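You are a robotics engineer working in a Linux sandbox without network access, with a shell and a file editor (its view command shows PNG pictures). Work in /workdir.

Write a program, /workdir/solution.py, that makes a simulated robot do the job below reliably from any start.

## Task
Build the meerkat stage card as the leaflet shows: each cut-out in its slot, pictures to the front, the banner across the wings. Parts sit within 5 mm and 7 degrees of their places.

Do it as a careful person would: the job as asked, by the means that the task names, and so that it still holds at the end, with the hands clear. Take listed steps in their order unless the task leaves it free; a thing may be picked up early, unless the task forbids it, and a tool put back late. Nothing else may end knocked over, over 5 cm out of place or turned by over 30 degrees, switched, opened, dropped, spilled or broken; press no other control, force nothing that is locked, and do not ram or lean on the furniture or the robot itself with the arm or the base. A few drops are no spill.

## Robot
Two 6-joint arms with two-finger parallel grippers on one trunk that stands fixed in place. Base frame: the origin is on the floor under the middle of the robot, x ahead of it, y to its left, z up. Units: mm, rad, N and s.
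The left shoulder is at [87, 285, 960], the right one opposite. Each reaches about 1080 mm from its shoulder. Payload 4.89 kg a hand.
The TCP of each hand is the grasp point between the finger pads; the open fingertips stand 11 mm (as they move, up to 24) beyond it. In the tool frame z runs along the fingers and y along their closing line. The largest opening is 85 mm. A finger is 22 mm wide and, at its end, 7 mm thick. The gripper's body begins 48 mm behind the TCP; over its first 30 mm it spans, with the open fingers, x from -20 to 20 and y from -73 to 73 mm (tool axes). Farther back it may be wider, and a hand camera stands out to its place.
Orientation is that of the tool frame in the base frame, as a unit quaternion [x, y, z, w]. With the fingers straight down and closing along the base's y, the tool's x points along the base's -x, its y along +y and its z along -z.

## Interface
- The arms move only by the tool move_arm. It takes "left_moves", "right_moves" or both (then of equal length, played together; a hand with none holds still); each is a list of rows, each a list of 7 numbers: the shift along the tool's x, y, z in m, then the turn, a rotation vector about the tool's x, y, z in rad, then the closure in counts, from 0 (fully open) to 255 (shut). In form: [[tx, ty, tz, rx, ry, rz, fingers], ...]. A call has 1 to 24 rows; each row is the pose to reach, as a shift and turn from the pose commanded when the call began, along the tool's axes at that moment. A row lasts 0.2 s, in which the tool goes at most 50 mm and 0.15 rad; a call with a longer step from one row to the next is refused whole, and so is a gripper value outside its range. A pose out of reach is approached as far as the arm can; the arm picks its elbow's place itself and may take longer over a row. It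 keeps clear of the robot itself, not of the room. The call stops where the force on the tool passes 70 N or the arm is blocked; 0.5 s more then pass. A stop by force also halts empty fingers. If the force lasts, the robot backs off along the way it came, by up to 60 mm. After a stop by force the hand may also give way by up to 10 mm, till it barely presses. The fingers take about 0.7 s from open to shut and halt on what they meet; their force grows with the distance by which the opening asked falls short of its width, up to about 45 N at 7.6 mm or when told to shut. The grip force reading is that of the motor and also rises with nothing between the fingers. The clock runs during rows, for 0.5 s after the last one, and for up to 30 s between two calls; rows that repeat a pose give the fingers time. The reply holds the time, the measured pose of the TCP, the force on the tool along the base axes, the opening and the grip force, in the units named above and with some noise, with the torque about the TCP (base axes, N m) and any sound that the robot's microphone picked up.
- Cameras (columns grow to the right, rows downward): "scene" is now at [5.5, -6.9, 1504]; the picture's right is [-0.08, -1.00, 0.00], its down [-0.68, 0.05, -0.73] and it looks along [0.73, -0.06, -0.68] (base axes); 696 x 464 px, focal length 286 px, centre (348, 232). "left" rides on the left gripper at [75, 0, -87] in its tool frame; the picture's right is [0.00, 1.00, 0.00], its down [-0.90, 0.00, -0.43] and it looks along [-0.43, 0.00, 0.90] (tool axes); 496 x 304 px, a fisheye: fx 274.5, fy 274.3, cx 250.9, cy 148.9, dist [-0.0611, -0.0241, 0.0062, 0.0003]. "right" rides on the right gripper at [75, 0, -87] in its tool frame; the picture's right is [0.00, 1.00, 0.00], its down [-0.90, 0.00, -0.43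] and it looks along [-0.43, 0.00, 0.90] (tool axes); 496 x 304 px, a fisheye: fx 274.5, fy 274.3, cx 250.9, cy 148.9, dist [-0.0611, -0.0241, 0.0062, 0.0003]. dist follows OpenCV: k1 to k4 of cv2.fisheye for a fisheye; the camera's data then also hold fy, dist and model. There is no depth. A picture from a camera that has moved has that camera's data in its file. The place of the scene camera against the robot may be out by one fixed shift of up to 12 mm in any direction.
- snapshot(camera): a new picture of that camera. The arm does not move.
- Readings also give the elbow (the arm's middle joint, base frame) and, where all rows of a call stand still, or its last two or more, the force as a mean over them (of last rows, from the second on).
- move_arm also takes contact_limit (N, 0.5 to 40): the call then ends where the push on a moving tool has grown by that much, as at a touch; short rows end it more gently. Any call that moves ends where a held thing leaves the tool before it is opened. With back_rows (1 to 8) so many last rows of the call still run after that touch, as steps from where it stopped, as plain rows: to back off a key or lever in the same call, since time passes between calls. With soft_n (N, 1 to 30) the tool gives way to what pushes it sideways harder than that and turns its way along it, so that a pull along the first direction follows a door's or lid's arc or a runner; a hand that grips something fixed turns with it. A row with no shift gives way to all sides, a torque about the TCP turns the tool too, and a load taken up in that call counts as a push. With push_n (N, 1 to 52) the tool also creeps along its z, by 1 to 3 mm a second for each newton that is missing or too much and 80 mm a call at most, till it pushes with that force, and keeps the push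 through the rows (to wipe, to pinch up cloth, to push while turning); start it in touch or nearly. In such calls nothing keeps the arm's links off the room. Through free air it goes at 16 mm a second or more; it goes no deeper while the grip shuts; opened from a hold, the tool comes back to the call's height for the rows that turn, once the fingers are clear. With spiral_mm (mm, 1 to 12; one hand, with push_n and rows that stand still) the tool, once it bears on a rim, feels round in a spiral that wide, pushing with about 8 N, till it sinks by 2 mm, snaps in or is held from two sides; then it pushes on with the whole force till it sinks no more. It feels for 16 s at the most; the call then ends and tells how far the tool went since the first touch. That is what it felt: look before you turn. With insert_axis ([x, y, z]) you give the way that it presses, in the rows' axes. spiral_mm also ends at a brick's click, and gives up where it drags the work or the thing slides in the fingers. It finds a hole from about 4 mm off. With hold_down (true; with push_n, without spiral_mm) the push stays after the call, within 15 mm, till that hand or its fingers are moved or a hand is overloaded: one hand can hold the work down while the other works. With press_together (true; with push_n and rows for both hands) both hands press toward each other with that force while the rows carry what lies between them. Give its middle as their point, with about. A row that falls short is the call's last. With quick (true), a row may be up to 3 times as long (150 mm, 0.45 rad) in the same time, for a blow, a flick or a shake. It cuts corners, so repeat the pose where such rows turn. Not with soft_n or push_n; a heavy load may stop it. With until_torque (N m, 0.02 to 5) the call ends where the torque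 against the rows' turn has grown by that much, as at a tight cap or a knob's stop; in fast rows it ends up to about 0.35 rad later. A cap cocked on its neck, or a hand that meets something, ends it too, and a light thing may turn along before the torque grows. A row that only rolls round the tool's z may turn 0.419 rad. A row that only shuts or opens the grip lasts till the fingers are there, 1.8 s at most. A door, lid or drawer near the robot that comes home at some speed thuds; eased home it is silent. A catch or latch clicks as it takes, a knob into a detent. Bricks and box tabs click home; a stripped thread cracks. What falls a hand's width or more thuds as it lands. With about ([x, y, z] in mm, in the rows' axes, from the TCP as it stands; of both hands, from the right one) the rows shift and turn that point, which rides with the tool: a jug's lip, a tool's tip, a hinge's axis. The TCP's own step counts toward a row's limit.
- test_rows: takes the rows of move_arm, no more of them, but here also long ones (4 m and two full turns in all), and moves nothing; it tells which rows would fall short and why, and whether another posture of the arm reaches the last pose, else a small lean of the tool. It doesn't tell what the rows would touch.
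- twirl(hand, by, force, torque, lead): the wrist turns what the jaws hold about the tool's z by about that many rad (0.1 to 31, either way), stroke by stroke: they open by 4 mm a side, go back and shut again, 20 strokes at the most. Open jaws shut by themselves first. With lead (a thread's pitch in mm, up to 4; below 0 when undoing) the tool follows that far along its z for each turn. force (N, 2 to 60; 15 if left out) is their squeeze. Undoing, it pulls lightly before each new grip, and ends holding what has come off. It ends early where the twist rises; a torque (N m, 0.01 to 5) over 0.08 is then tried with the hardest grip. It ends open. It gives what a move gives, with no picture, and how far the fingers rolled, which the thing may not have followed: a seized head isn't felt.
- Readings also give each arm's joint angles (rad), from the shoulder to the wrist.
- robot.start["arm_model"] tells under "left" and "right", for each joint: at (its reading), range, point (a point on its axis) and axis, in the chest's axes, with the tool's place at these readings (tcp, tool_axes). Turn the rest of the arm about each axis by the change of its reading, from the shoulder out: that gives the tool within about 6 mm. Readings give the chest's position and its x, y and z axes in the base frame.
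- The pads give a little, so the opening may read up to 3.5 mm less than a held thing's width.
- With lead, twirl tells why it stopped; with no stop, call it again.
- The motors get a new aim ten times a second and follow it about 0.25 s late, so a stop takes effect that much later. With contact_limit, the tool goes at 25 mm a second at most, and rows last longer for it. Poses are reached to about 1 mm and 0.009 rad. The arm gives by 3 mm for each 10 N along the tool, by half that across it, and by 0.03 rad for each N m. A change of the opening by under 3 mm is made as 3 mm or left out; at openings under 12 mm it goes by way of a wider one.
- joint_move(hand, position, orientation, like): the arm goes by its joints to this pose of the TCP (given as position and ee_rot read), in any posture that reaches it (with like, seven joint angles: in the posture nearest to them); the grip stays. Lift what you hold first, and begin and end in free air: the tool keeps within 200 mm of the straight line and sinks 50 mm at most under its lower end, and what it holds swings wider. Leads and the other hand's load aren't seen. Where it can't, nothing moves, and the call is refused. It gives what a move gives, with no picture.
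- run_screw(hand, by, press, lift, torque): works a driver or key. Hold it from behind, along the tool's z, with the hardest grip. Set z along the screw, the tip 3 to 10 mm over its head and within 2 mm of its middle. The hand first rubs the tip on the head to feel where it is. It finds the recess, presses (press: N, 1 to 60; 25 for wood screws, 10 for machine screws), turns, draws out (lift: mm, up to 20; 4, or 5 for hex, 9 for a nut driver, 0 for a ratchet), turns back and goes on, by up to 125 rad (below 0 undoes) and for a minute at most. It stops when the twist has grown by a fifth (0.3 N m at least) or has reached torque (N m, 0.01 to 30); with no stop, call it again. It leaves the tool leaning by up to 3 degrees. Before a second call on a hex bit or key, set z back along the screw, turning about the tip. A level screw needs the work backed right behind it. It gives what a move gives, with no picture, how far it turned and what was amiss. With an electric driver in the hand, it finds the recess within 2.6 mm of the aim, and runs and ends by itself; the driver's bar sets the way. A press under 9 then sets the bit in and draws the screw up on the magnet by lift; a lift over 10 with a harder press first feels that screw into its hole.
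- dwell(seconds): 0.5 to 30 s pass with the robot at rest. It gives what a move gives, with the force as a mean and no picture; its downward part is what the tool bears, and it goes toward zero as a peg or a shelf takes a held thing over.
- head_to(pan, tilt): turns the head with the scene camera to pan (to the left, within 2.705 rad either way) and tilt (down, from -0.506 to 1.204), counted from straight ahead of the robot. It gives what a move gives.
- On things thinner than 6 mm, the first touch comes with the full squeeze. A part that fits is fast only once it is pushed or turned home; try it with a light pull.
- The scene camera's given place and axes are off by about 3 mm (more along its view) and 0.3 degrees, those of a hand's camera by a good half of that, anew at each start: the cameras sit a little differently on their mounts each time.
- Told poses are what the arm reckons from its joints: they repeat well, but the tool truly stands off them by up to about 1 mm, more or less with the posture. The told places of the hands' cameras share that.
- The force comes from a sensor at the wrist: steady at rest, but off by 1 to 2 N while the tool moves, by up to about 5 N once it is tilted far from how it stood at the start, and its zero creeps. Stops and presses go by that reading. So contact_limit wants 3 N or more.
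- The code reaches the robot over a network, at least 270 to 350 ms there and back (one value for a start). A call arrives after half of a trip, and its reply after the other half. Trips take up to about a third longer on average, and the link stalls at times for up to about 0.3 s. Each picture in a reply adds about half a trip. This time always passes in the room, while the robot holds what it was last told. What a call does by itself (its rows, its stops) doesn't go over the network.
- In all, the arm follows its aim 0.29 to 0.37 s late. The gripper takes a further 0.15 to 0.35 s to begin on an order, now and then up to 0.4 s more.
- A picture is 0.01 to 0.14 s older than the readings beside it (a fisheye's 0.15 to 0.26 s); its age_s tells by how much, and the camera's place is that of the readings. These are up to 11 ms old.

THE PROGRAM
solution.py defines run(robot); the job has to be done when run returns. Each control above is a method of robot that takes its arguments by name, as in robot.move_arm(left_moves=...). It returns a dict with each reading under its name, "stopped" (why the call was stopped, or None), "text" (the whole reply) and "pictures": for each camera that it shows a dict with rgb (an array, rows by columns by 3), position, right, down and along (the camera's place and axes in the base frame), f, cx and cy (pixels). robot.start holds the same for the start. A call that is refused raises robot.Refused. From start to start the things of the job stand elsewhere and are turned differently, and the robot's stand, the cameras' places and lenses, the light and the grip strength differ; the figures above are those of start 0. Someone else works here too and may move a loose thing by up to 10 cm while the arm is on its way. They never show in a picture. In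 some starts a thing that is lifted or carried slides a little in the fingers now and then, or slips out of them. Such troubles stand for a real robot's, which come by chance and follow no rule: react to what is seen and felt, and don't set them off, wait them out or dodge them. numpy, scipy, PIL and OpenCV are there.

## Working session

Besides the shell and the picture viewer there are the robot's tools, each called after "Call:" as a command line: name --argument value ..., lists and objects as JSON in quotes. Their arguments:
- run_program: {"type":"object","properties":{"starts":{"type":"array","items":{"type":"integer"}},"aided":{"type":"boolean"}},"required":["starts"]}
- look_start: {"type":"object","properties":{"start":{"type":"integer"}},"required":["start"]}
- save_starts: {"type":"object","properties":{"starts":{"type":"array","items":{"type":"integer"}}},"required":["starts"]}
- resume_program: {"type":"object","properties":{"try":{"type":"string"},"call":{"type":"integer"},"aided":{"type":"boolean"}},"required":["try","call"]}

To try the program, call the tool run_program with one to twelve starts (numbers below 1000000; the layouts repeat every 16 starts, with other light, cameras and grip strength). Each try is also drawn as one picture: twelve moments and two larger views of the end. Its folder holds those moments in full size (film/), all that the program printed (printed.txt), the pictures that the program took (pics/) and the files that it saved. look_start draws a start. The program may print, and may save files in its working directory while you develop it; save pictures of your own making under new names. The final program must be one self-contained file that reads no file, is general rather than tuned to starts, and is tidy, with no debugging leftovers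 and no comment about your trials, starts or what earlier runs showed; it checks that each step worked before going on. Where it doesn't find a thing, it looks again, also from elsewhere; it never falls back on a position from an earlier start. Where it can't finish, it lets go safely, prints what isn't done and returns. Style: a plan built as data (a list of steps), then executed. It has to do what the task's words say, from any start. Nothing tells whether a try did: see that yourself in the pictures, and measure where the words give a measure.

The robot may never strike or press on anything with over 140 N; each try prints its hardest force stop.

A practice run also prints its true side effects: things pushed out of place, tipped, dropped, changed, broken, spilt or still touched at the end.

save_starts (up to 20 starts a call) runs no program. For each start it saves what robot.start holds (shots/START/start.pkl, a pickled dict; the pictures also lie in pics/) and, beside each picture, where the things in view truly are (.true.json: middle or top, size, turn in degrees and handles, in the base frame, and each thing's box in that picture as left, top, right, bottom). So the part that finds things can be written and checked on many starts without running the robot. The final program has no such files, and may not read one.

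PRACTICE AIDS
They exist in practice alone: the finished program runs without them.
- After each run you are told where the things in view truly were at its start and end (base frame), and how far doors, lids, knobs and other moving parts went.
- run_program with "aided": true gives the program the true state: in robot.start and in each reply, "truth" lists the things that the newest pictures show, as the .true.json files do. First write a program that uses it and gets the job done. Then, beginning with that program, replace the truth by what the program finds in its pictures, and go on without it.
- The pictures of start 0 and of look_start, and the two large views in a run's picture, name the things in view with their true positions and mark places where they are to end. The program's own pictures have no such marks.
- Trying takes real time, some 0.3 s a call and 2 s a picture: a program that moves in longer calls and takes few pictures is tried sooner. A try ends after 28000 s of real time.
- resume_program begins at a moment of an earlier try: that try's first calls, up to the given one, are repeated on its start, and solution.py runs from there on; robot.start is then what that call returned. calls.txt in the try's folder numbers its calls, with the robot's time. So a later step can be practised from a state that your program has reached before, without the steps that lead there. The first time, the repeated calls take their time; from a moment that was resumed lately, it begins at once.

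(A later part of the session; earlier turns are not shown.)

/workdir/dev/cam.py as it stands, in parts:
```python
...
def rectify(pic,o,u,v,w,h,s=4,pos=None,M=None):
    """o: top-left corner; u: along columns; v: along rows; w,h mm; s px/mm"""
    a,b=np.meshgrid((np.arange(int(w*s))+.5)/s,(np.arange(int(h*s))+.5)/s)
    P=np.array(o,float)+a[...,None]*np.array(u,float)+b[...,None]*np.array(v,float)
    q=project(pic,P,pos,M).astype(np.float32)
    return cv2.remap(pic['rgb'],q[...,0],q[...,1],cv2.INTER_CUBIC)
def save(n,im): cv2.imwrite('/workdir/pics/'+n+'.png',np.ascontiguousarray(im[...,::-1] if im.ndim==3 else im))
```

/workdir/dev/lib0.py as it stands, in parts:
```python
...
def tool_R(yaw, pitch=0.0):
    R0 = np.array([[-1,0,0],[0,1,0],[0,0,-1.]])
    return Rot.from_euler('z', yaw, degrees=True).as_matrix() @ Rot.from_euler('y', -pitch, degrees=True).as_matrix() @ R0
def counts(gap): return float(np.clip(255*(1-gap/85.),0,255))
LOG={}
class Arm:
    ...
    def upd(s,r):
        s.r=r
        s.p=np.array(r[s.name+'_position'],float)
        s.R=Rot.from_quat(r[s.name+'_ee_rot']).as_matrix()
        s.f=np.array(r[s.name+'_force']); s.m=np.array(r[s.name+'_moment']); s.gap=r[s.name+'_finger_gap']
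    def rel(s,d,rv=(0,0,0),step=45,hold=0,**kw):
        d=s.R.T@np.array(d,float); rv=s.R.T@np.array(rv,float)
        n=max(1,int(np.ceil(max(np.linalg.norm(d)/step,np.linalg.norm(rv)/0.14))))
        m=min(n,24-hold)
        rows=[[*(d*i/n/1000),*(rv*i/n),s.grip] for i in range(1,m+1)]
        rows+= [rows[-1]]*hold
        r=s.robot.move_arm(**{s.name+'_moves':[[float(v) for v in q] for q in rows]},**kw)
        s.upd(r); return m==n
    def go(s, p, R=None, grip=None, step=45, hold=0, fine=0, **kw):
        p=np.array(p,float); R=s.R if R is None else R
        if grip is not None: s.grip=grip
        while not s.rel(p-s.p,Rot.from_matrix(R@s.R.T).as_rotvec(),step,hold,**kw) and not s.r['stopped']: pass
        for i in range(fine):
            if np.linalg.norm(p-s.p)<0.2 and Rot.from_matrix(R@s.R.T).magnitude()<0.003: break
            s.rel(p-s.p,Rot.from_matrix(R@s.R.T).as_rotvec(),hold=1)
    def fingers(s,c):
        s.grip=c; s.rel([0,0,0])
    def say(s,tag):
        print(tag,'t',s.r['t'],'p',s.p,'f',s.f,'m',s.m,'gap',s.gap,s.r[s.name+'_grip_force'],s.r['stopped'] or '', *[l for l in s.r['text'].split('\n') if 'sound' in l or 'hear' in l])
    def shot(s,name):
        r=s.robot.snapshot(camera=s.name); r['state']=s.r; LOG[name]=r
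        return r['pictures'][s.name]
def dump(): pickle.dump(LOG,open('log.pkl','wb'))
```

Call:
run_program --starts '[0]' --aided true

```text
start 0: the program ran to its end; ended at 756 s after 456 calls; force stops 0; side effects: none; picture: runs/004_start0/film.png
truly, at the start (base frame, mm): sky panel middle [915.0, 275.0, 807.0], turned -90.0 degrees; sun cut-out middle [860.0, 235.0, 800.0], turned -90.0 degrees; high dune cut-out middle [805.0, -335.0, 777.0], turned -90.0 degrees; low dune cut-out middle [750.0, 230.0, 772.0], turned -90.0 degrees; tree cut-out middle [860.0, -240.0, 793.0], turned -90.0 degrees; termite mound cut-out middle [805.0, 275.0, 781.0], turned -90.0 degrees; trotting meerkat cut-out middle [750.0, 330.0, 777.0], turned -90.0 degrees; standing meerkat cut-out middle [805.0, 337.0, 790.0], turned -90.0 degrees; meerkat pup cut-out middle [695.0, 213.0, 771.0], turned -90.0 degrees; grass cut-out middle [695.0, 335.0, 762.0], turned -90.0 degrees; grass cut-out middle [805.0, -225.0, 762.0], turned -90.0 degrees; boulder cut-out middle [695.0, 275.0, 762.0], turned -90.0 degrees; aloe cut-out middle [805.0, 213.0, 768.0], turned -90.0 degrees; purple wing middle [860.0, 335.0, 811.0], turned -90.0 degrees; purple wing middle [860.0, -350.0, 811.0], turned -90.0 degrees; greeting banner middle [750.0, -295.0, 763.0], turned -90.0 degrees
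truly, at the end (base frame, mm): sky panel middle [917.0, 276.0, 807.0], turned -90.0 degrees; sun cut-out middle [862.0, 234.0, 800.0], turned -90.0 degrees; high dune cut-out middle [805.0, -336.0, 777.0], turned -90.0 degrees; low dune cut-out middle [750.0, 231.0, 772.0], turned -90.0 degrees; tree cut-out middle [861.0, -240.0, 793.0], turned -90.0 degrees; termite mound cut-out middle [805.0, 275.0, 781.0], turned -90.0 degrees; trotting meerkat cut-out middle [750.0, 331.0, 777.0], turned -90.0 degrees; standing meerkat cut-out middle [805.0, 336.0, 790.0], turned -90.0 degrees; meerkat pup cut-out middle [695.0, 213.0, 771.0], turned -90.0 degrees; grass cut-out middle [805.0, -224.0, 762.0], turned -90.0 degrees; aloe cut-out middle [805.0, 214.0, 768.0], turned -90.0 degrees; purple wing middle [860.0, 335.0, 811.0], turned -90.0 degrees; purple wing middle [860.0, -350.0, 811.0], turned -90.0 degrees; greeting banner middle [769.0, -295.0, 759.0], turned -90.0 degrees; slotted plinth middle [820.0, 0.0, 749.0], turned -90.0 degrees; stage card leaflet middle [1087.0, -3.0, 873.0], turned -85.0 degrees
 shut t 628.1 p [ 805.  -304.7  819.3] f [ 0.1 -0.6 -0.1] m [ 0.08 -0.02  0.  ] gap 2.8 39.5 
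 up5 t 629.8 p [ 804.9 -304.7  824.2] f [ 0.5 -0.4 -0.3] m [0.03 0.02 0.  ] gap 2.8 39.7 
 up25 t 632.0 p [ 804.9 -304.6  844.6] f [ 0.4 -0.4 -0.2] m [0.06 0.06 0.  ] gap 2.8 40.2 
 show t 641.5 p [769.7  29.4 972.7] f [ 0.8 -0.1  0.1] m [ 0.02  0.11 -0.01] gap 2.8 39.5 
 back t 652.4 p [ 805.3 -305.7  840.6] f [ 0.5 -0.1  0.8] m [ 0.01  0.06 -0.01] gap 2.8 38.9 
 in t 655.8 p [ 804.9 -305.3  819.5] f [0.2 0.8 2.8] m [-0.11  0.   -0.01] gap 2.8 39.9 
 rest dz=0.5 t 657.6 p [ 804.9 -305.3  819.5] f [-0.5 -0.4  4.9] m [0.1  0.03 0.01] gap 2.8 39.3 
grassR above t 667.6 p [ 805.3 -225.4  822. ] f [ 0.2 -0.2  0. ] m [ 0.02  0.02 -0.01] gap 18.0 0.1 
 down t 673.7 p [ 804.3 -225.2  792.1] f [ 0.5 -0.7 -0.1] m [ 0.09  0.05 -0.01] gap 18.0 0.0 
 shut t 676.0 p [ 804.7 -225.4  792.2] f [ 2.4 -0.2  0.3] m [-0.06  0.   -0.03] gap 3.2 39.6 
 up5 t 677.7 p [ 804.7 -225.4  796.7] f [ 0.7 -0.3 -0.1] m [ 0.05  0.08 -0.03] gap 3.2 39.6 
 up25 t 679.9 p [ 804.5 -225.4  817. ] f [-0.3  0.1 -0.2] m [-0.03 -0.06  0.  ] gap 3.2 39.8 
 show t 687.2 p [769.9   0.  960.1] f [ 0.2 -0.1 -0.1] m [ 0.    0.03 -0.01] gap 3.2 39.6 
 back t 699.0 p [ 804.4 -225.   814.3] f [0.2 0.  0.4] m [-0.01  0.01  0.  ] gap 3.2 39.0 
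 in t 702.3 p [ 804.7 -225.1  791.7] f [ 0.1 -1.1  2. ] m [0.06 0.08 0.  ] gap 3.2 39.8 
 rest dz=-0.3 t 704.1 p [ 804.7 -225.   791.7] f [ 0.2 -0.9  2.9] m [0.04 0.05 0.01] gap 3.2 39.3 
banner above t 714.0 p [ 749.8 -295.4  824.3] f [ 0.2 -0.2  0.2] m [0.01 0.02 0.01] gap 18.0 0.1 
 down t 720.1 p [ 750.  -294.5  794.6] f [ 0.5 -0.3  0. ] m [ 0.04  0.07 -0.01] gap 18.0 0.0 
 shut t 722.4 p [ 750.  -294.4  794.6] f [-0.1  0.   0. ] m [ 0.02  0.06 -0.09] gap 2.8 39.7 
 up5 t 724.2 p [ 749.8 -294.8  799.9] f [ 0.4  0.5 -0.6] m [-0.05  0.13 -0.11] gap 2.8 39.5 
 up25 t 726.6 p [ 749.9 -294.7  819.2] f [ 0.2 -0.5 -0.6] m [ 0.06  0.03 -0.02] gap 2.8 39.6 
 show t 736.0 p [820.2  -0.7 961.2] f [ 0.4 -0.1 -0.5] m [-0.02  0.04  0.  ] gap 2.8 39.3 
 back t 748.1 p [ 749.1 -295.2  816.3] f [ 0.8 -0.5  0.4] m [0.06 0.1  0.  ] gap 2.8 39.9 
 in t 750.5 p [ 749.7 -295.2  808.7] f [ 0.2 -0.2  0.9] m [-0.07  0.05 -0.01] gap 2.8 39.8 stopped in row 8 (right hand): the force on the tool changed by as much as was asked; the commanded pose now lies on the row's line, as far along as the tool got
 rest dz=14.7 t 752.3 p [ 749.6 -295.2  808.7] f [ 0.4 -0.6  0. ] m [0.06 0.07 0.  ] gap 2.8 39.6
```

```bash
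cd /workdir; ls runs; cut -c1-150 runs/004_start0/printed.txt | grep -v "up25\|show\| down" | head -90
```

```text
002_start1
003_start0
004_start0
sky above t 15.4 p [914.6 255.4 904. ] f [ 1.2 -0.1 -0.6] m [0.   0.17 0.  ] gap 19.6 0.1 
 shut t 23.9 p [915.8 254.4 874.1] f [ 0.4 -0.3  0.3] m [0.01 0.12 0.03] gap 2.8 39.6 
 up5 t 25.6 p [915.7 254.7 879.1] f [ 0.1 -0.5 -0.9] m [0.05 0.07 0.02] gap 2.8 40.5 
 back t 47.8 p [915.  255.  896.3] f [ 0.1 -0.4 -0.9] m [0.03 0.02 0.01] gap 2.8 40.2 
 in t 50.4 p [915.3 254.2 887.5] f [ 0.2 -0.2  0.1] m [0.06 0.03 0.01] gap 2.8 39.3 stopped in row 9 (left hand): the force on the tool changed by as 
 rest dz=13.6 t 52.2 p [915.  255.3 887.6] f [ 0.7 -0.9  0. ] m [0.09 0.11 0.01] gap 2.8 39.9 
sun above t 61.1 p [860.1 235.5 890.8] f [ 0.7 -0.9  0.6] m [0.1  0.12 0.  ] gap 18.0 0.2 
 shut t 69.5 p [859.6 235.9 861.3] f [ 1.5 -0.8  0.7] m [0.1  0.11 0.02] gap 2.8 39.3 
 up5 t 71.3 p [859.8 235.9 866.2] f [ 0.8 -0.2 -0.3] m [0.02 0.01 0.01] gap 2.8 39.7 
 back t 90.3 p [860.5 234.7 882.9] f [ 0.5 -0.8  0. ] m [0.09 0.08 0.01] gap 2.8 39.9 
 in t 93.7 p [860.4 234.6 861.3] f [0.1 0.1 2.9] m [-0.02  0.12  0.03] gap 2.8 40.2 
 rest dz=0.3 t 95.4 p [860.4 234.6 861.3] f [0.2 0.3 3. ] m [-0.06  0.1   0.03] gap 2.8 39.5 
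wingL above t 104.9 p [859.6 334.7 906.6] f [ 0.7 -0.4  0. ] m [0.05 0.11 0.02] gap 18.0 0.1 
 shut t 113.2 p [860.8 335.2 877. ] f [ 0.6 -1.5  0.3] m [0.2  0.1  0.01] gap 2.8 40.5 
 up5 t 114.9 p [860.8 335.  881.7] f [ 0.4 -0.5 -0.8] m [0.05 0.1  0.  ] gap 2.8 40.0 
 back t 135.1 p [860.  335.7 898.5] f [ 1.4 -0.5  0.1] m [0.05 0.21 0.  ] gap 2.8 39.7 
 in t 138.5 p [860.2 335.6 877.2] f [ 0.8 -1.3  4. ] m [0.17 0.23 0.02] gap 2.8 40.2 
 rest dz=0.2 t 140.2 p [860.2 335.6 877.2] f [ 0.8 -1.1  3.5] m [0.15 0.21 0.02] gap 2.8 39.7 
stand above t 149.4 p [804.4 340.2 870.4] f [ 0.9 -0.3  0. ] m [0.03 0.15 0.02] gap 18.0 0.1 
 shut t 157.5 p [805.5 339.9 840.2] f [ 0.2 -0.8  0.5] m [0.09 0.08 0.  ] gap 2.8 40.5 
 up5 t 159.2 p [805.4 339.9 845.6] f [ 0.2 -0.6 -1. ] m [0.08 0.11 0.  ] gap 2.8 39.9 
 back t 181.1 p [805.3 339.8 862.1] f [ 0.2 -0.9  0. ] m [0.11 0.04 0.02] gap 2.8 40.5 
 in t 184.5 p [805.1 339.6 840.3] f [ 0.7 -1.3  2.2] m [0.15 0.18 0.02] gap 2.8 39.9 
 rest dz=-0.7 t 186.3 p [805.  339.6 840.3] f [ 0.4 -1.5  2.3] m [0.18 0.16 0.02] gap 2.8 40.1 
mound above t 195.7 p [805.  274.8 854.5] f [ 0.5 -0.8 -0.2] m [0.1  0.08 0.01] gap 18.0 0.1 
 shut t 204.1 p [805.  274.7 823.1] f [-0.3 -0.8  0.1] m [ 0.1  -0.04  0.01] gap 2.8 40.2 
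 up5 t 205.9 p [805.1 274.9 828.4] f [ 0.4 -1.2 -0.3] m [0.16 0.07 0.01] gap 2.8 39.5 
 back t 225.9 p [804.9 274.3 846.6] f [ 0.6 -1.1 -0.3] m [0.14 0.09 0.01] gap 2.8 40.0 
 in t 229.3 p [805.1 275.  823.4] f [ 0.4 -1.   0.3] m [0.12 0.07 0.01] gap 2.8 39.9 
 rest dz=-0.5 t 231.0 p [805.2 275.  823.5] f [ 0.1 -1.   0.2] m [0.12 0.03 0.01] gap 2.8 40.2 
aloe above t 240.7 p [805.4 213.6 830.3] f [ 0.2 -1.5  0.7] m [0.19 0.03 0.01] gap 18.0 0.0 
 shut t 248.8 p [805.5 212.4 800.6] f [ 0.  -1.5 -0.8] m [0.19 0.05 0.  ] gap 3.2 39.5 
 up5 t 250.6 p [805.5 212.5 805.8] f [ 0.6 -1.  -0.9] m [0.12 0.1  0.01] gap 3.2 39.5 
 back t 270.4 p [804.9 213.6 821.3] f [ 0.7 -1.4  0.4] m [0.18 0.12 0.01] gap 3.2 39.4 
 in t 273.7 p [805.4 213.7 800.6] f [-0.5 -0.5  4.2] m [0.08 0.14 0.  ] gap 3.2 40.3 
 rest dz=0.6 t 275.5 p [805.5 213.7 800.6] f [-0.7 -0.5  4.3] m [0.06 0.08 0.01] gap 3.2 39.6 
low above t 285.4 p [749.9 204.9 839.5] f [ 0.9 -0.3 -0.8] m [0.03 0.14 0.01] gap 18.0 0.0 
 shut t 293.7 p [749.6 205.1 809. ] f [0.5 0.  0.3] m [-0.01  0.09  0.  ] gap 2.8 39.5 
 up5 t 295.4 p [749.8 205.  813.8] f [ 1.  -1.  -1.1] m [0.13 0.15 0.01] gap 2.8 39.4 
 back t 315.5 p [749.9 205.2 830.9] f [ 0.3 -1.5 -0.8] m [0.19 0.04 0.02] gap 2.8 39.5 
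 in t 318.9 p [749.7 205.9 809. ] f [ 0.2 -0.4  0.8] m [0.15 0.05 0.03] gap 2.8 39.4 
 rest dz=-0.1 t 320.6 p [749.7 205.8 808.9] f [ 0.4 -0.6  1. ] m [0.18 0.05 0.02] gap 2.8 39.0 
trot above t 330.5 p [750.4 318.2 843. ] f [ 0.5 -1.2 -0.2] m [0.15 0.09 0.02] gap 18.0 0.1 
 shut t 338.8 p [749.9 317.1 813.8] f [ 0.1 -0.5  0.4] m [0.04 0.04 0.01] gap 3.2 39.9 
 up5 t 340.6 p [749.8 317.  818.1] f [ 0.9 -0.5 -0.7] m [0.07 0.14 0.01] gap 2.8 40.2 
 back t 362.7 p [749.8 317.9 835.3] f [ 1.1 -0.9  0. ] m [0.12 0.16 0.01] gap 2.8 39.3 
 in t 366.0 p [750.1 317.8 813.5] f [ 0.5 -1.2  4.3] m [0.26 0.23 0.04] gap 2.8 40.2 
 rest dz=0.5 t 367.8 p [750.2 317.8 813.5] f [ 0.6 -1.   4. ] m [0.15 0.23 0.02] gap 2.8 40.3 
pup above t 377.8 p [694.6 210.  837.1] f [ 1.1 -1.  -0.3] m [0.14 0.17 0.02] gap 18.0 0.1 
 shut t 386.2 p [694.7 210.  807.4] f [ 0.4 -0.6 -0.3] m [0.07 0.08 0.02] gap 2.8 40.3 
 up5 t 388.0 p [694.6 210.1 811.7] f [ 0.4 -1.3  0.2] m [0.17 0.07 0.01] gap 2.8 39.7 
 back t 408.0 p [694.2 210.2 828.6] f [ 0.7 -1.3  0. ] m [0.17 0.11 0.01] gap 2.8 39.7 
 in t 411.4 p [694.6 210.3 807.4] f [ 0.1 -0.5  5.2] m [0.12 0.17 0.02] gap 2.8 39.7 
 rest dz=0.4 t 413.2 p [694.7 210.3 807.4] f [ 0.3 -0.8  5. ] m [0.11 0.17 0.02] gap 2.8 39.5 
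boulder above t 423.0 p [695.2 274.7 821.3] f [ 0.7 -0.9  0.6] m [0.1  0.12 0.02] gap 18.0 0.0 
 shut t 431.5 p [695.3 275.1 791.3] f [ 0.8 -1.   0.7] m [0.12 0.14 0.01] gap 2.8 39.8 
 up5 t 433.3 p [695.2 274.8 796.5] f [ 0.4 -0.7 -0.1] m [0.08 0.08 0.01] gap 2.8 39.7 
 back t 457.0 p [695.3 274.5 813.8] f [ 0.3 -1.3 -0.4] m [0.16 0.06 0.02] gap 2.8 39.7 
 in t 460.3 p [694.6 274.5 791.3] f [ 0.3 -1.4  0.5] m [0.16 0.1  0.03] gap 2.8 39.8 
 rest dz=-0.7 t 462.1 p [694.6 274.5 791.3] f [ 0.6 -1.4  0.6] m [0.17 0.1  0.03] gap 2.8 39.4 
grassL above t 471.9 p [694.5 335.2 821.7] f [ 0.7 -1.4  0.5] m [0.18 0.13 0.02] gap 18.0 0.0 
 shut t 480.0 p [694.6 335.1 792.1] f [ 1.4 -1.6  0.4] m [0.22 0.1  0.02] gap 2.8 39.7 
 up5 t 481.9 p [694.6 335.1 796.8] f [ 0.7 -1.7 -0.5] m [0.22 0.06 0.01] gap 2.8 39.2 
 back t 503.5 p [695.3 335.4 814. ] f [ 1.2 -0.9  0. ] m [0.12 0.2  0.03] gap 2.8 39.0 
 in t 506.9 p [695.5 334.7 792.2] f [-0.1 -0.9  3.7] m [0.13 0.19 0.04] gap 2.8 39.9 
 rest dz=0.2 t 508.6 p [695.5 334.7 792.2] f [-0.2 -1.1  3.4] m [0.16 0.18 0.06] gap 2.8 39.5 
tree above t 529.9 p [ 860.1 -240.8  881.8] f [1.  0.  0.2] m [0.01 0.13 0.01] gap 16.8 0.0 
 shut t 538.0 p [ 860.1 -240.1  851.6] f [ 0.5 -0.2  0.6] m [ 0.01  0.07 -0.01] gap 2.8 39.6 
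 up5 t 539.8 p [ 860.2 -240.   856.5] f [ 0.2  0.3 -0.2] m [-0.05  0.   -0.01] gap 2.8 39.6 
 back t 559.3 p [ 860.1 -240.   874.2] f [ 0.4  0.  -0.3] m [-0.01  0.06 -0.01] gap 2.8 39.5 
 in t 562.7 p [ 860.3 -239.6  851.6] f [0.6 0.  2.1] m [0.   0.11 0.  ] gap 2.8 40.0 
 rest dz=-0.4 t 564.5 p [ 860.2 -239.6  851.6] f [0.6 0.  1.9] m [0.01 0.1  0.  ] gap 2.8 39.7 
wingR above t 573.8 p [ 859.4 -349.2  907. ] f [ 0.5 -0.4 -0.1] m [0.06 0.07 0.01] gap 18.0 0.0 
 shut t 582.0 p [ 859.4 -350.   877.2] f [ 0.6 -0.2  0.1] m [ 0.02  0.04 -0.01] gap 2.8 40.1 
 up5 t 583.7 p [ 859.4 -350.   882.1] f [ 0.5 -0.1  0.1] m [ 0.02  0.   -0.02] gap 2.8 39.9 
 back t 605.7 p [ 860.5 -349.6  899. ] f [0.9 0.  0.5] m [-0.02  0.11  0.  ] gap 2.8 39.9 
 in t 609.0 p [ 860.3 -349.6  877.3] f [0.4 0.3 2.8] m [-0.03  0.07  0.01] gap 2.8 39.9 
 rest dz=0.3 t 610.8 p [ 860.2 -349.7  877.3] f [0.3 0.2 3.1] m [-0.01  0.05  0.01] gap 2.8 40.0 
high above t 619.9 p [ 805.  -305.3  849.2] f [0.6 0.1 0.3] m [-0.01  0.06  0.  ] gap 18.0 0.0 
 shut t 628.1 p [ 805.  -304.7  819.3] f [ 0.1 -0.6 -0.1] m [ 0.08 -0.02  0.  ] gap 2.8 39.5 
 up5 t 629.8 p [ 804.9 -304.7  824.2] f [ 0.5 -0.4 -0.3] m [0.03 0.02 0.  ] gap 2.8 39.7 
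 back t 652.4 p [ 805.3 -305.7  840.6] f [ 0.5 -0.1  0.8] m [ 0.01  0.06 -0.01] gap 2.8 38.9 
 in t 655.8 p [ 804.9 -305.3  819.5] f [0.2 0.8 2.8] m [-0.11  0.   -0.01] gap 2.8 39.9 
 rest dz=0.5 t 657.6 p [ 804.9 -305.3  819.5] f [-0.5 -0.4  4.9] m [0.1  0.03 0.01] gap 2.8 39.3 
grassR above t 667.6 p [ 805.3 -225.4  822. ] f [ 0.2 -0.2  0. ] m [ 0.02  0.02 -0.01] gap 18.0 0.1 
 shut t 676.0 p [ 804.7 -225.4  792.2] f [ 2.4 -0.2  0.3] m [-0.06  0.   -0.03] gap 3.2 39.6 
 up5 t 677.7 p [ 804.7 -225.4  796.7] f [ 0.7 -0.3 -0.1] m [ 0.05  0.08 -0.03] gap 3.2 39.6 
 back t 699.0 p [ 804.4 -225.   814.3] f [0.2 0.  0.4] m [-0.01  0.01  0.  ] gap 3.2 39.0 
 in t 702.3 p [ 804.7 -225.1  791.7] f [ 0.1 -1.1  2. ] m [0.06 0.08 0.  ] gap 3.2 39.8 
 rest dz=-0.3 t 704.1 p [ 804.7 -225.   791.7] f [ 0.2 -0.9  2.9] m [0.04 0.05 0.01] gap 3.2 39.3 
```

```bash
cd /workdir; cat > dev/t2.py <<'EOF'
import sys; sys.path.insert(0,'/workdir/dev')
from cam import *
log=pickle.load(open('/workdir/runs/004_start0/log.pkl','rb'))
P=[('sky',915,275,870,-20,20),('sun',860,235,855,0,18),('wingL',860,335,878,0,25),('stand',805,337,835,3,18),('mound',805,275,818,0,18),('aloe',805,213,791,0,15),
       ('low',750,230,800,-25,15),('trot',750,330,809,-12,20),('pup',695,213,798,-3,15),('boulder',695,275,780,0,12),('grassL',695,335,780,0,12),
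       ('tree',860,-240,843,0,15),('wingR',860,-350,878,0,25),('high',805,-335,810,30,15),('grassR',805,-225,780,0,12),('banner',750,-295,782,0,12)]
ims={}
for name,x,y,top,dy,dep in P:
    r=log[name+'_face']; pic=list(r['pictures'].values())[0]
    h=r['holder'][('left' if y>0 else 'right')+'_position']
    foot=h[2]-24+dep-(top-744)
    w={'sky':210,'banner':270,'low':100,'high':100,'tree':80}.get(name,55)
    ims[name]=rectify(pic,[h[0]-1.5,w/2,foot+140],[0,-1,0],[0,0,-1],w,150,3)
rows=[['sky','sun','wingL','stand','mound','aloe','trot','pup'],['banner','low','high','tree','boulder']]
R=[np.hstack([ims[n] for n in r]) for r in rows]
W=max(r.shape[1] for r in R)
save('a',np.vstack([np.pad(r,((0,0),(0,W-r.shape[1]),(0,0))) for r in R]))
save('b',np.vstack([np.hstack([list(log[n]['pictures'].values())[0]['rgb'][::-1,::-1] for n in r]) for r in [['sky_pre','sky_own','stand_pre'],['stand_own','boulder_pre','boulder_own'],['banner_pre','banner_own','grassR_face']]]))
EOF
python3 dev/t2.py
```

```text
(no output)
```

View /workdir/pics/a.png

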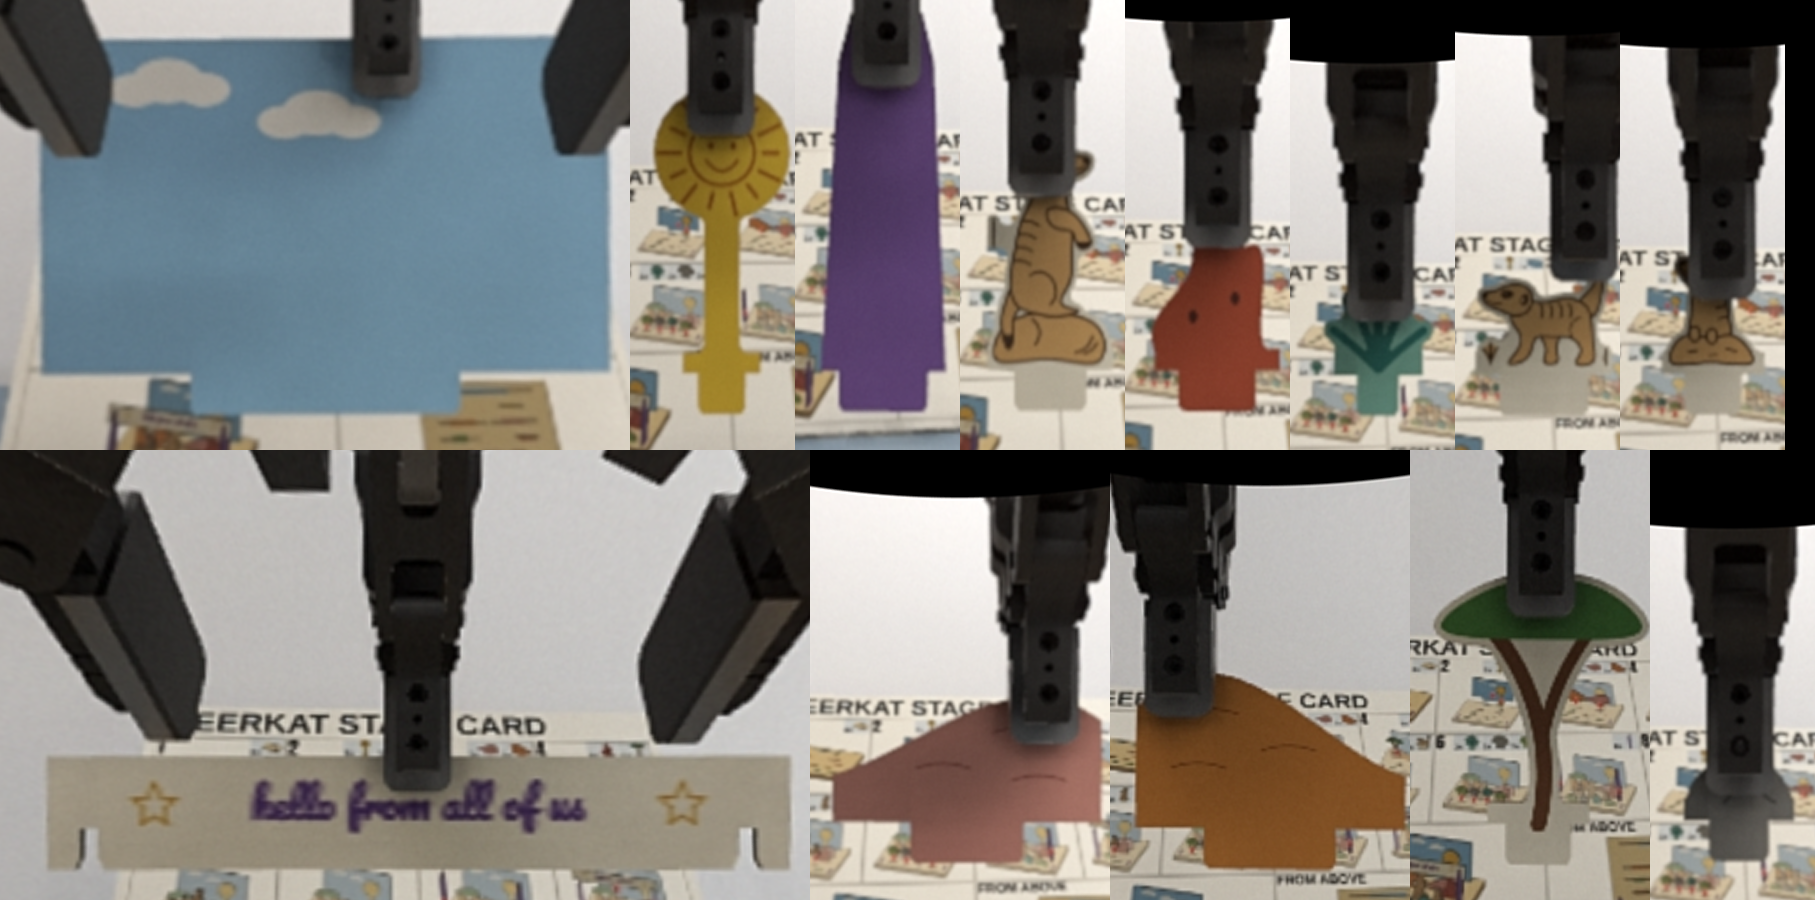

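View /workdir/pics/b.png

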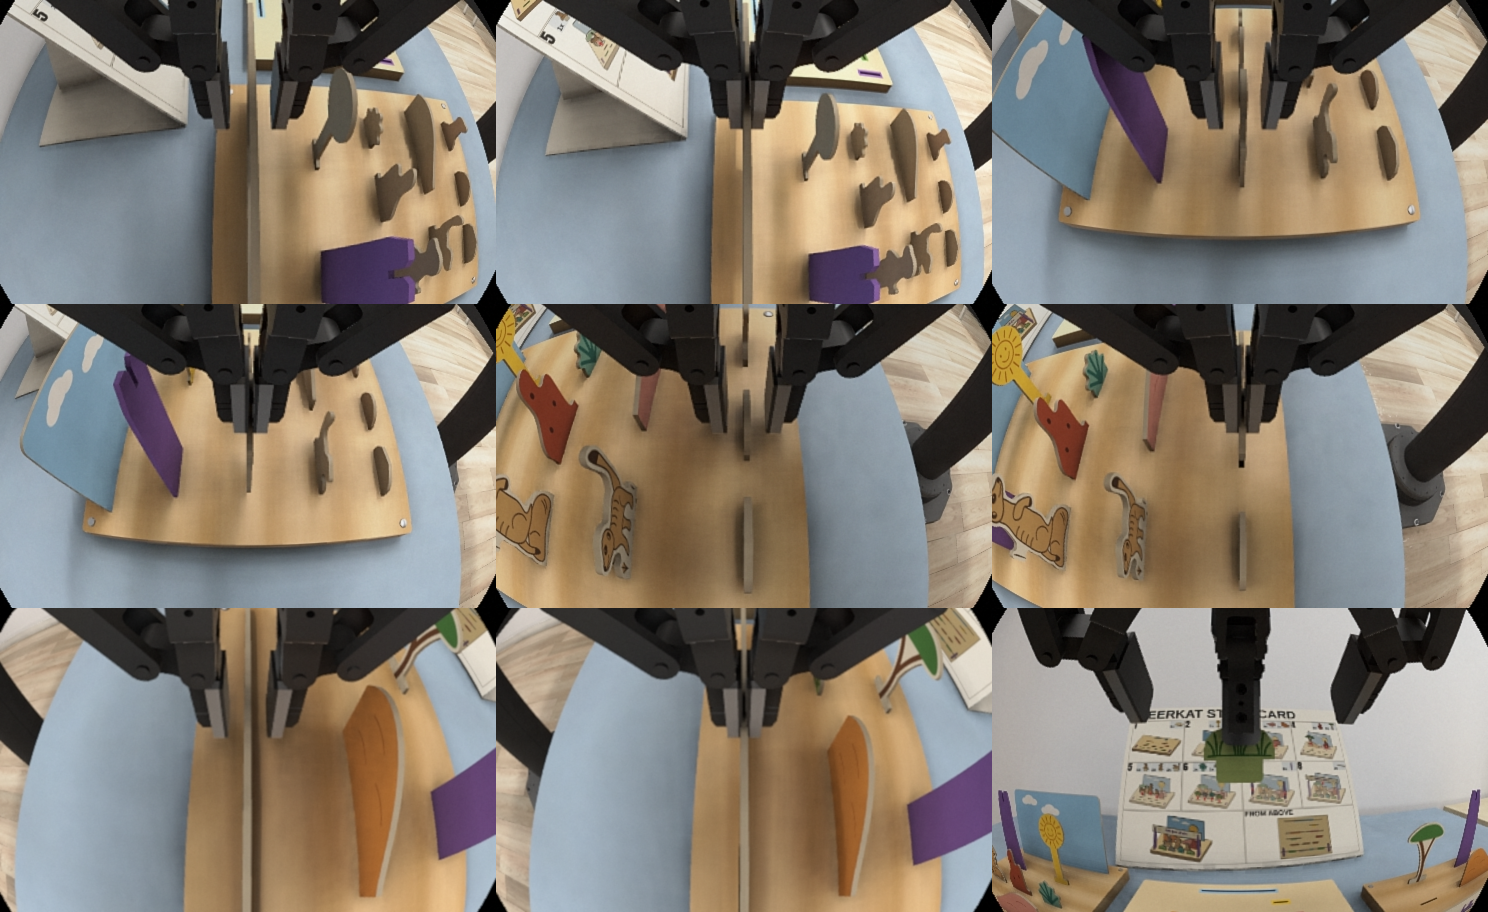

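```bash
cd /workdir; cat dev/lib0.py > solution.py; cat >> solution.py <<'EOF'

def tilt_R(side,tilt):
    return Rot.from_euler('x',-tilt,degrees=True).as_matrix()@tool_R(-90*side)
def run(robot):
    L=Arm(robot,'left'); R=Arm(robot,'right')
    for A,B,sg in((R,L,-1),(L,R,1)):
        B.go([560,-400*sg,1050],tool_R(0),0)
        A.go([760,0,1000],tool_R(0),0)
        for i,(yaw,pitch,z) in enumerate([(0,0,860),(90,0,860),(-90,0,860),(0,0,810),(90,0,810),(-90,0,810),(0,-25,860),(45,0,830),(-45,0,830)]):
            A.go([810,0,z+20],tool_R(yaw,pitch),hold=2); A.shot('cal_%s_%d'%(A.name,i))
        A.go([760,0,1000],tool_R(0),0)
    # gripper silhouettes
    L.go([800,0,900],tool_R(0),0); R.go([560,-100,1000],tool_R(0,60)); R.go([680,0,980],tool_R(0,64.5),fine=1)
    for yaw in (0,90,-90):
        for c in (255,counts(14),counts(22)):
            L.go([800,0,900],tool_R(yaw),c,hold=4); R.shot('sil_%d_%d'%(yaw,c)); LOG['sil_%d_%d'%(yaw,c)]['holder']=L.r
            if yaw==0: L.shot('own_%d'%c)
    R.go([560,-300,1050],tool_R(0))
    dump()
    # servo
    G=tool_R(-90); L.go([755,70,900],G,counts(18))
    def e(tag): print(tag,L.r['t'],L.p-[755,70,900],Rot.from_matrix(L.R@G.T).as_rotvec()*1000)
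    e('arrive')
    for i in range(3): L.rel([0,0,0]); e('still')
    L.upd(robot.dwell(seconds=2)); e('dwell')
    for d in [.3,.3,.3,.3,.3,-.3,-.3,-.3,-.3,-.3,1,-1,2,-2]: L.rel([d,0,0],hold=1); e('x%+.1f'%d)
    for d in [.3,.3,.3,-.3,-.3,-.3]: L.rel([0,d,0],hold=1); e('y%+.1f'%d)
    for d in [-3,-3,-3,3,3,3]: L.rel([0,0,d],hold=1); e('z%+.1f'%d)
    # tolerance
    L.go([695,335,900],G); L.go([695,335,810],G,fine=1); L.go([695,335,792],G,fine=1); L.fingers(255); L.rel([0,0,20],step=5); L.go([695,335,900],G); L.go([755,70,900],G)
    for dx,dy in [(0,0),(-2.4,0),(-1.8,0),(-1.2,0),(-.6,0),(.6,0),(1.2,0),(1.8,0),(2.4,0),(0,-3),(0,-2.2),(0,-1.5),(0,1.5),(0,2.2),(0,3)]:
        L.go([755+dx,70+dy,809],G,hold=1); L.rel([755+dx-L.p[0],70+dy-L.p[1],0],hold=1); p0=L.p.copy()
        if dx==0 and dy==0: L.shot('hover')
        L.rel([0,0,-11],step=1,contact_limit=4); print(dx,dy,p0-[755,70,806],'->',L.p-[755,70,806],L.f,L.m,bool(L.r['stopped']))
        L.rel([0,0,809-L.p[2]])
    L.go([755,70,809],G,fine=2); L.rel([0,0,-14],step=2,contact_limit=5); L.say('in')
    for ax in (0,1):
        for d in [.7]*4+[-.7]*8+[.7]*4:
            v=np.zeros(3); v[ax]=d; L.rel(v,hold=2); print(ax,L.p-[755,70,792],L.f)
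    L.fingers(counts(16)); L.rel([0,0,100]); L.shot('after'); print(LOG['after']['truth'])
    dump()
EOF
```

```text
(no output)
```

Call:
run_program --starts '[0]' --aided true

```text
start 0: the program ran to its end; ended at 355 s after 213 calls; force stops 0; side effects: none; picture: runs/005_start0/film.png
truly, at the start (base frame, mm): sky panel middle [915.0, 275.0, 807.0], turned -90.0 degrees; sun cut-out middle [860.0, 235.0, 800.0], turned -90.0 degrees; high dune cut-out middle [805.0, -335.0, 777.0], turned -90.0 degrees; low dune cut-out middle [750.0, 230.0, 772.0], turned -90.0 degrees; tree cut-out middle [860.0, -240.0, 793.0], turned -90.0 degrees; termite mound cut-out middle [805.0, 275.0, 781.0], turned -90.0 degrees; trotting meerkat cut-out middle [750.0, 330.0, 777.0], turned -90.0 degrees; standing meerkat cut-out middle [805.0, 337.0, 790.0], turned -90.0 degrees; meerkat pup cut-out middle [695.0, 213.0, 771.0], turned -90.0 degrees; grass cut-out middle [695.0, 335.0, 762.0], turned -90.0 degrees; grass cut-out middle [805.0, -225.0, 762.0], turned -90.0 degrees; boulder cut-out middle [695.0, 275.0, 762.0], turned -90.0 degrees; aloe cut-out middle [805.0, 213.0, 768.0], turned -90.0 degrees; purple wing middle [860.0, 335.0, 811.0], turned -90.0 degrees; purple wing middle [860.0, -350.0, 811.0], turned -90.0 degrees; greeting banner middle [750.0, -295.0, 763.0], turned -90.0 degrees
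truly, at the end (base frame, mm): sky panel middle [915.0, 275.0, 807.0], turned -90.0 degrees; sun cut-out middle [860.0, 235.0, 800.0], turned -90.0 degrees; high dune cut-out middle [805.0, -335.0, 777.0], turned -90.0 degrees; low dune cut-out middle [750.0, 230.0, 772.0], turned -90.0 degrees; tree cut-out middle [860.0, -240.0, 793.0], turned -90.0 degrees; termite mound cut-out middle [805.0, 275.0, 781.0], turned -90.0 degrees; trotting meerkat cut-out middle [750.0, 330.0, 777.0], turned -90.0 degrees; standing meerkat cut-out middle [805.0, 337.0, 790.0], turned -90.0 degrees; meerkat pup cut-out middle [695.0, 213.0, 771.0], turned -90.0 degrees; grass cut-out middle [695.0, 335.0, 762.0], turned -90.0 degrees; grass cut-out middle [805.0, -225.0, 762.0], turned -90.0 degrees; boulder cut-out middle [695.0, 275.0, 762.0], turned -90.0 degrees; aloe cut-out middle [805.0, 213.0, 768.0], turned -90.0 degrees; purple wing middle [860.0, 335.0, 811.0], turned -90.0 degrees; purple wing middle [860.0, -350.0, 811.0], turned -90.0 degrees; greeting banner middle [750.0, -295.0, 763.0], turned -90.0 degrees
 1.3 -0.9  0.1]
1 [0.4 2.3 3.3] [ 1.  -0.3 -0.2]
1 [0.5 3.5 3.5] [ 0.5 -0.8  0.2]
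1 [0.5 3.4 3.5] [ 0.5 -0.7  0. ]
1 [0.8 4.3 3.4] [ 0.7 -0.9 -0.3]
1 [0.7 5.  3.5] [ 0.7 -1.3 -0.1]
[{'name': 'sky panel', 'centre': [915.0, 275.0, 807.0], 'size': [190.0, 3.0, 126.0], 'yaw': -90.0, 'tilt': 0, 'foot_top_z': [744.0, 870.0]}, {'name': 'sun cut-out', 'centre': [860.0, 235.0, 800.0], 'size': [46.0, 3.0, 111.0], 'yaw': -90.0, 'tilt': 0, 'foot_top_z': [744.0, 855.0]}, {'name': 'high dune cut-out', 'centre': [805.0, -335.0, 777.0], 'size': [90.0, 3.0, 66.0], 'yaw': -90.0, 'tilt': 0, 'foot_top_z': [744.0, 810.0]}, {'name': 'low dune cut-out', 'centre': [750.0, 230.0, 772.0], 'size': [90.0, 3.0, 55.0], 'yaw': -90.0, 'tilt': 0, 'foot_top_z': [744.0, 800.0]}, {'name': 'tree cut-out', 'centre': [860.0, -240.0, 793.0], 'size': [72.0, 3.0, 98.0], 'yaw': -90.0, 'tilt': 0, 'foot_top_z': [744.0, 843.0]}, {'name': 'termite mound cut-out', 'centre': [805.0, 275.0, 781.0], 'size': [43.0, 3.0, 74.0], 'yaw': -90.0, 'tilt': 0, 'foot_top_z': [744.0, 818.0]}, {'name': 'trotting meerkat cut-out', 'centre': [750.0, 330.0, 777.0], 'size': [46.0, 3.0, 64.0], 'yaw': -90.0, 'tilt': 0, 'foot_top_z': [744.0, 809.0]}, {'name': 'standing meerkat cut-out', 'centre': [805.0, 337.0, 790.0], 'size': [42.0, 3.0, 90.0], 'yaw': -90.0, 'tilt': 0, 'foot_top_z': [744.0, 835.0]}, {'name': 'meerkat pup cut-out', 'centre': [695.0, 213.0, 771.0], 'size': [34.0, 3.0, 53.0], 'yaw': -90.0, 'tilt': 0, 'foot_top_z': [744.0, 798.0]}, {'name': 'grass cut-out', 'centre': [695.0, 335.0, 762.0], 'size': [42.0, 3.0, 36.0], 'yaw': -90.0, 'tilt': 0, 'foot_top_z': [744.0, 780.0]}, {'name': 'grass cut-out', 'centre': [805.0, -225.0, 762.0], 'size': [42.0, 3.0, 36.0], 'yaw': -90.0, 'tilt': 0, 'foot_top_z': [744.0, 780.0]}, {'name': 'boulder cut-out', 'centre': [695.0, 275.0, 762.0], 'size': [37.0, 3.0, 36.0], 'yaw': -90.0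, 'tilt': 0, 'foot_top_z': [744.0, 780.0]}, {'name': 'aloe cut-out', 'centre': [805.0, 213.0, 768.0], 'size': [37.0, 3.0, 47.0], 'yaw': -90.0, 'tilt': 0, 'foot_top_z': [744.0, 791.0]}, {'name': 'purple wing', 'centre': [860.0, 335.0, 811.0], 'size': [42.0, 3.0, 134.0], 'yaw': -90.0, 'tilt': 0, 'foot_top_z': [744.0, 878.0]}, {'name': 'purple wing', 'centre': [860.0, -350.0, 811.0], 'size': [42.0, 3.0, 134.0], 'yaw': -90.0, 'tilt': 0, 'foot_top_z': [744.0, 878.0]}, {'name': 'greeting banner', 'centre': [750.0, -295.0, 763.0], 'size': [248.0, 3.0, 38.0], 'yaw': -90.0, 'tilt': 0, 'foot_top_z': [744.0, 782.0]}]
```

```bash
cd /workdir; cut -c1-150 runs/005_start0/printed.txt | head -80; cat > dev/t3.py <<'EOF'
import sys; sys.path.insert(0,'/workdir/dev')
from cam import *
log=pickle.load(open('/workdir/runs/005_start0/log.pkl','rb'))
ims=[]
for n in ['sil_0_255','sil_0_213','sil_90_255']:
    r=log[n]; pic=r['pictures']['right']; h=r['holder']['left_position']
    im=rectify(pic,[h[0],h[1]+80,h[2]-24+140],[0,-1,0],[0,0,-1],160,150,3).copy()
    im=(255*(im/255.)**0.6).astype(np.uint8)
    for k in range(0,161,10): cv2.line(im,(k*3,0),(k*3,450),(255,0,0) if k==80 else (0,160,255),1); cv2.line(im,(0,k*3),(480,k*3),(255,0,0) if k==140 else (0,160,255),1)
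    ims.append(im); print(r['holder']['left_finger_gap'])
save('a',np.vstack([np.hstack(ims),cv2.resize(np.hstack([log['hover']['pictures']['left']['rgb'],log['sil_90_255']['pictures']['right']['rgb']]),(1440,441),interpolation=cv2.INTER_CUBIC)]))
EOF
python3 dev/t3.py
```

```text
arrive 137.0 [ 46.2 -65.4  -0.1] [  -10.09   -10.09 -2002.03]
still 138.1 [ 46.2 -65.4  -0.1] [  -10.09   -10.09 -2002.03]
still 139.3 [ 46.2 -65.4  -0.1] [  -10.09   -10.09 -2002.03]
still 140.4 [ 46.2 -65.4  -0.1] [  -10.09   -10.09 -2002.03]
dwell 143.3 [ 46.2 -65.4  -0.1] [  -10.09   -10.09 -2002.03]
x+0.3 144.6 [ 46.2 -65.4  -0.1] [  -10.09   -10.09 -2002.03]
x+0.3 146.0 [ 46.2 -65.4  -0.1] [  -10.09   -10.09 -2002.03]
x+0.3 147.4 [ 47.1 -65.5  -0.4] [  -10.09   -10.09 -2002.03]
x+0.3 148.8 [ 47.1 -65.6  -0.3] [  -10.09   -10.09 -2002.03]
x+0.3 150.2 [ 47.1 -65.6  -0.3] [  -10.09   -10.09 -2002.03]
x-0.3 151.5 [ 47.1 -65.6  -0.3] [  -10.09   -10.09 -2002.03]
x-0.3 152.8 [ 47.1 -65.6  -0.3] [  -10.09   -10.09 -2002.03]
x-0.3 154.2 [ 47.1 -65.6  -0.3] [  -10.09   -10.09 -2002.03]
x-0.3 155.5 [ 46.1 -65.4  -0.2] [  -10.09   -10.09 -2002.03]
x-0.3 156.9 [ 46.1 -65.4  -0.3] [  -10.09   -10.09 -2002.03]
x+1.0 158.3 [ 47.1 -65.3  -0.2] [  -10.09   -10.09 -2002.03]
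x-1.0 159.6 [ 46.3 -65.3  -0.1] [  -10.09   -10.09 -2002.03]
x+2.0 161.0 [ 48.1 -65.5  -0.4] [  -10.09   -10.09 -2002.03]
x-2.0 162.3 [ 45.8 -65.7  -0.1] [  -10.09   -10.09 -2002.03]
y+0.3 163.7 [ 45.8 -65.7  -0.3] [  -10.09   -10.09 -2002.03]
y+0.3 165.1 [ 46.  -64.6  -0.2] [  -10.09   -10.09 -2002.03]
y+0.3 166.5 [ 46.  -64.6  -0.3] [  -10.09   -10.09 -2002.03]
y-0.3 167.8 [ 46.  -64.6  -0.2] [  -10.09   -10.09 -2002.03]
y-0.3 169.2 [ 46.  -64.6  -0.2] [  -10.09   -10.09 -2002.03]
y-0.3 170.6 [ 46.  -65.6  -0.4] [  -10.09   -10.09 -2002.03]
z-3.0 172.0 [ 45.9 -65.7  -3.2] [  -10.09   -10.09 -2002.03]
z-3.0 173.3 [ 45.9 -65.8  -6.3] [  -10.09   -10.09 -2002.03]
z-3.0 174.7 [ 45.8 -65.6  -9.3] [  -10.09   -10.09 -2002.03]
z+3.0 176.1 [ 46.  -65.6  -6. ] [  -10.09   -10.09 -2002.03]
z+3.0 177.5 [ 45.9 -65.4  -3.1] [  -10.09   -10.09 -2002.03]
z+3.0 178.8 [ 46.  -65.8  -0.1] [  -10.09   -10.09 -2002.03]
0 0 [ -1.3  -0.1 110. ] -> [-0.7 -0.3 98.7] [ 1.2 -1.   0.5] [0.13 0.18 0.01] False
-2.4 0 [-2.5 -0.3  3.2] -> [-2.  -0.5 -7.3] [ 0.8 -0.7  0.4] [0.09 0.13 0.01] False
-1.8 0 [-1.1 -0.4  2.4] -> [-1.7 -0.5 -8.4] [ 0.6 -0.9  0.4] [0.11 0.1  0.01] False
-1.2 0 [-1.   0.4  2.9] -> [-0.8  0.3 -7.6] [ 0.3 -0.8  0.5] [0.11 0.06 0.01] False
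-0.6 0 [-0.6  0.8  2.9] -> [-0.3 -0.1 -8.5] [ 0.9 -0.7  0.8] [0.09 0.14 0.02] False
0.6 0 [ 0.6 -0.1  3. ] -> [ 0.8  0.  -8.1] [ 1.  -1.2  0.1] [0.15 0.16 0.01] False
1.2 0 [1.9 0.1 3.5] -> [ 1.7 -0.7 -7. ] [ 1.  -0.4  0.2] [0.03 0.15 0.  ] False
1.8 0 [1.8 0.4 2.4] -> [ 2.  -0.3 -8.7] [ 0.7 -0.6  0.3] [0.07 0.1  0.02] False
2.4 0 [ 1.9 -0.1  3. ] -> [ 2.1  0.2 -7.9] [ 0.5 -1.5  0.9] [0.2  0.08 0.01] False
0 -3 [ 0.  -3.3  3.1] -> [ 0.2 -3.  -7.6] [ 0.6 -1.3  0.7] [0.16 0.08 0.01] False
0 -2.2 [-0.6 -1.9  2.7] -> [-0.5 -2.  -8.9] [ 0.5 -1.3  0.8] [0.17 0.08 0.01] False
0 -1.5 [-0.4 -1.9  3.6] -> [-0.5 -1.6 -7.7] [ 0.6 -0.9  0.7] [0.12 0.09 0.02] False
0 1.5 [-0.4  1.6  2.8] -> [-0.3  1.4 -7.9] [ 1.  -0.7  0.3] [0.1  0.15 0.01] False
0 2.2 [0.9 2.6 3.3] -> [-0.2  2.5 -7.6] [ 0.9 -0.9  0.1] [0.12 0.12 0.01] False
0 3 [0.  2.5 2.3] -> [-0.9  2.7 -8.7] [ 0.9 -0.7  0.2] [0.08 0.13 0.  ] False
in t 300.7 p [755.4  74.6 795.8] f [ 1.2 -0.9  0.4] m [0.1  0.19 0.  ] gap 0.0 36.7 
0 [1.6 4.4 3.1] [ 0.7 -0.6  0.4]
0 [1.6 4.4 3.1] [ 0.7 -0.5  0.5]
0 [2.6 5.3 2.9] [ 0.9 -1.   0.5]
0 [3.5 5.3 2.7] [ 0.9 -0.6  0.6]
0 [2.6 5.4 3.1] [ 0.5 -1.   0. ]
0 [2.7 5.4 3.1] [ 0.7 -0.8  0.2]
0 [1.7 5.4 3. ] [ 0.6 -0.7  0.2]
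0 [0.5 5.3 3. ] [ 0.7 -1.1  0.2]
0 [-0.4  5.6  3.1] [ 0.6 -0.7  0.2]
0 [-0.4  5.6  3. ] [ 0.9 -0.7  0. ]
0 [-1.3  5.6  3. ] [ 0.9 -1.4  0.3]
0 [-2.4  5.7  3. ] [ 0.7 -1.2  0.6]
0 [-1.5  5.7  2.9] [ 0.5 -0.7  0.2]
0 [-1.5  5.7  3. ] [ 0.4 -0.8  0.3]
0 [-0.6  5.7  3.1] [ 0.2 -0.9  0.2]
0 [0.7 5.6 3.2] [ 0.3 -0.7  0.1]
1 [0.6 5.6 3.3] [ 0.3 -0.7  0. ]
1 [0.7 6.4 3.4] [ 0.8 -0.9  0.1]
1 [0.7 7.4 3.1] [ 0.6 -1.5  0.6]
1 [0.7 7.4 3. ] [ 0.7 -1.3  0.6]
1 [0.7 7.3 3. ] [ 0.7 -1.4  0.7]
1 [0.6 6.4 3.2] [ 1.3 -1.1  0.3]
1 [0.6 5.2 3.1] [ 0.7 -1.  -0.1]
1 [0.6 5.2 3.1] [ 0.5 -0.8  0.2]
1 [0.6 4.2 3.2] [ 0.8 -1.  -0.3]
1 [0.6 3.4 3.3] [ 1.4 -0.8  0. ]
1 [0.7 3.4 3.4] [ 1.3 -0.9  0.1]
1 [0.4 2.3 3.3] [ 1.  -0.3 -0.2]
1 [0.5 3.5 3.5] [ 0.5 -0.8  0.2]
1 [0.5 3.4 3.5] [ 0.5 -0.7  0. ]
1 [0.8 4.3 3.4] [ 0.7 -0.9 -0.3]
1 [0.7 5.  3.5] [ 0.7 -1.3 -0.1]
[{'name': 'sky panel', 'centre': [915.0, 275.0, 807.0], 'size': [190.0, 3.0, 126.0], 'yaw': -90.0, 'tilt': 0, 'foot_top_z': [744.0, 870.0]}, {'name': 
0.0
14.0
0.0
```

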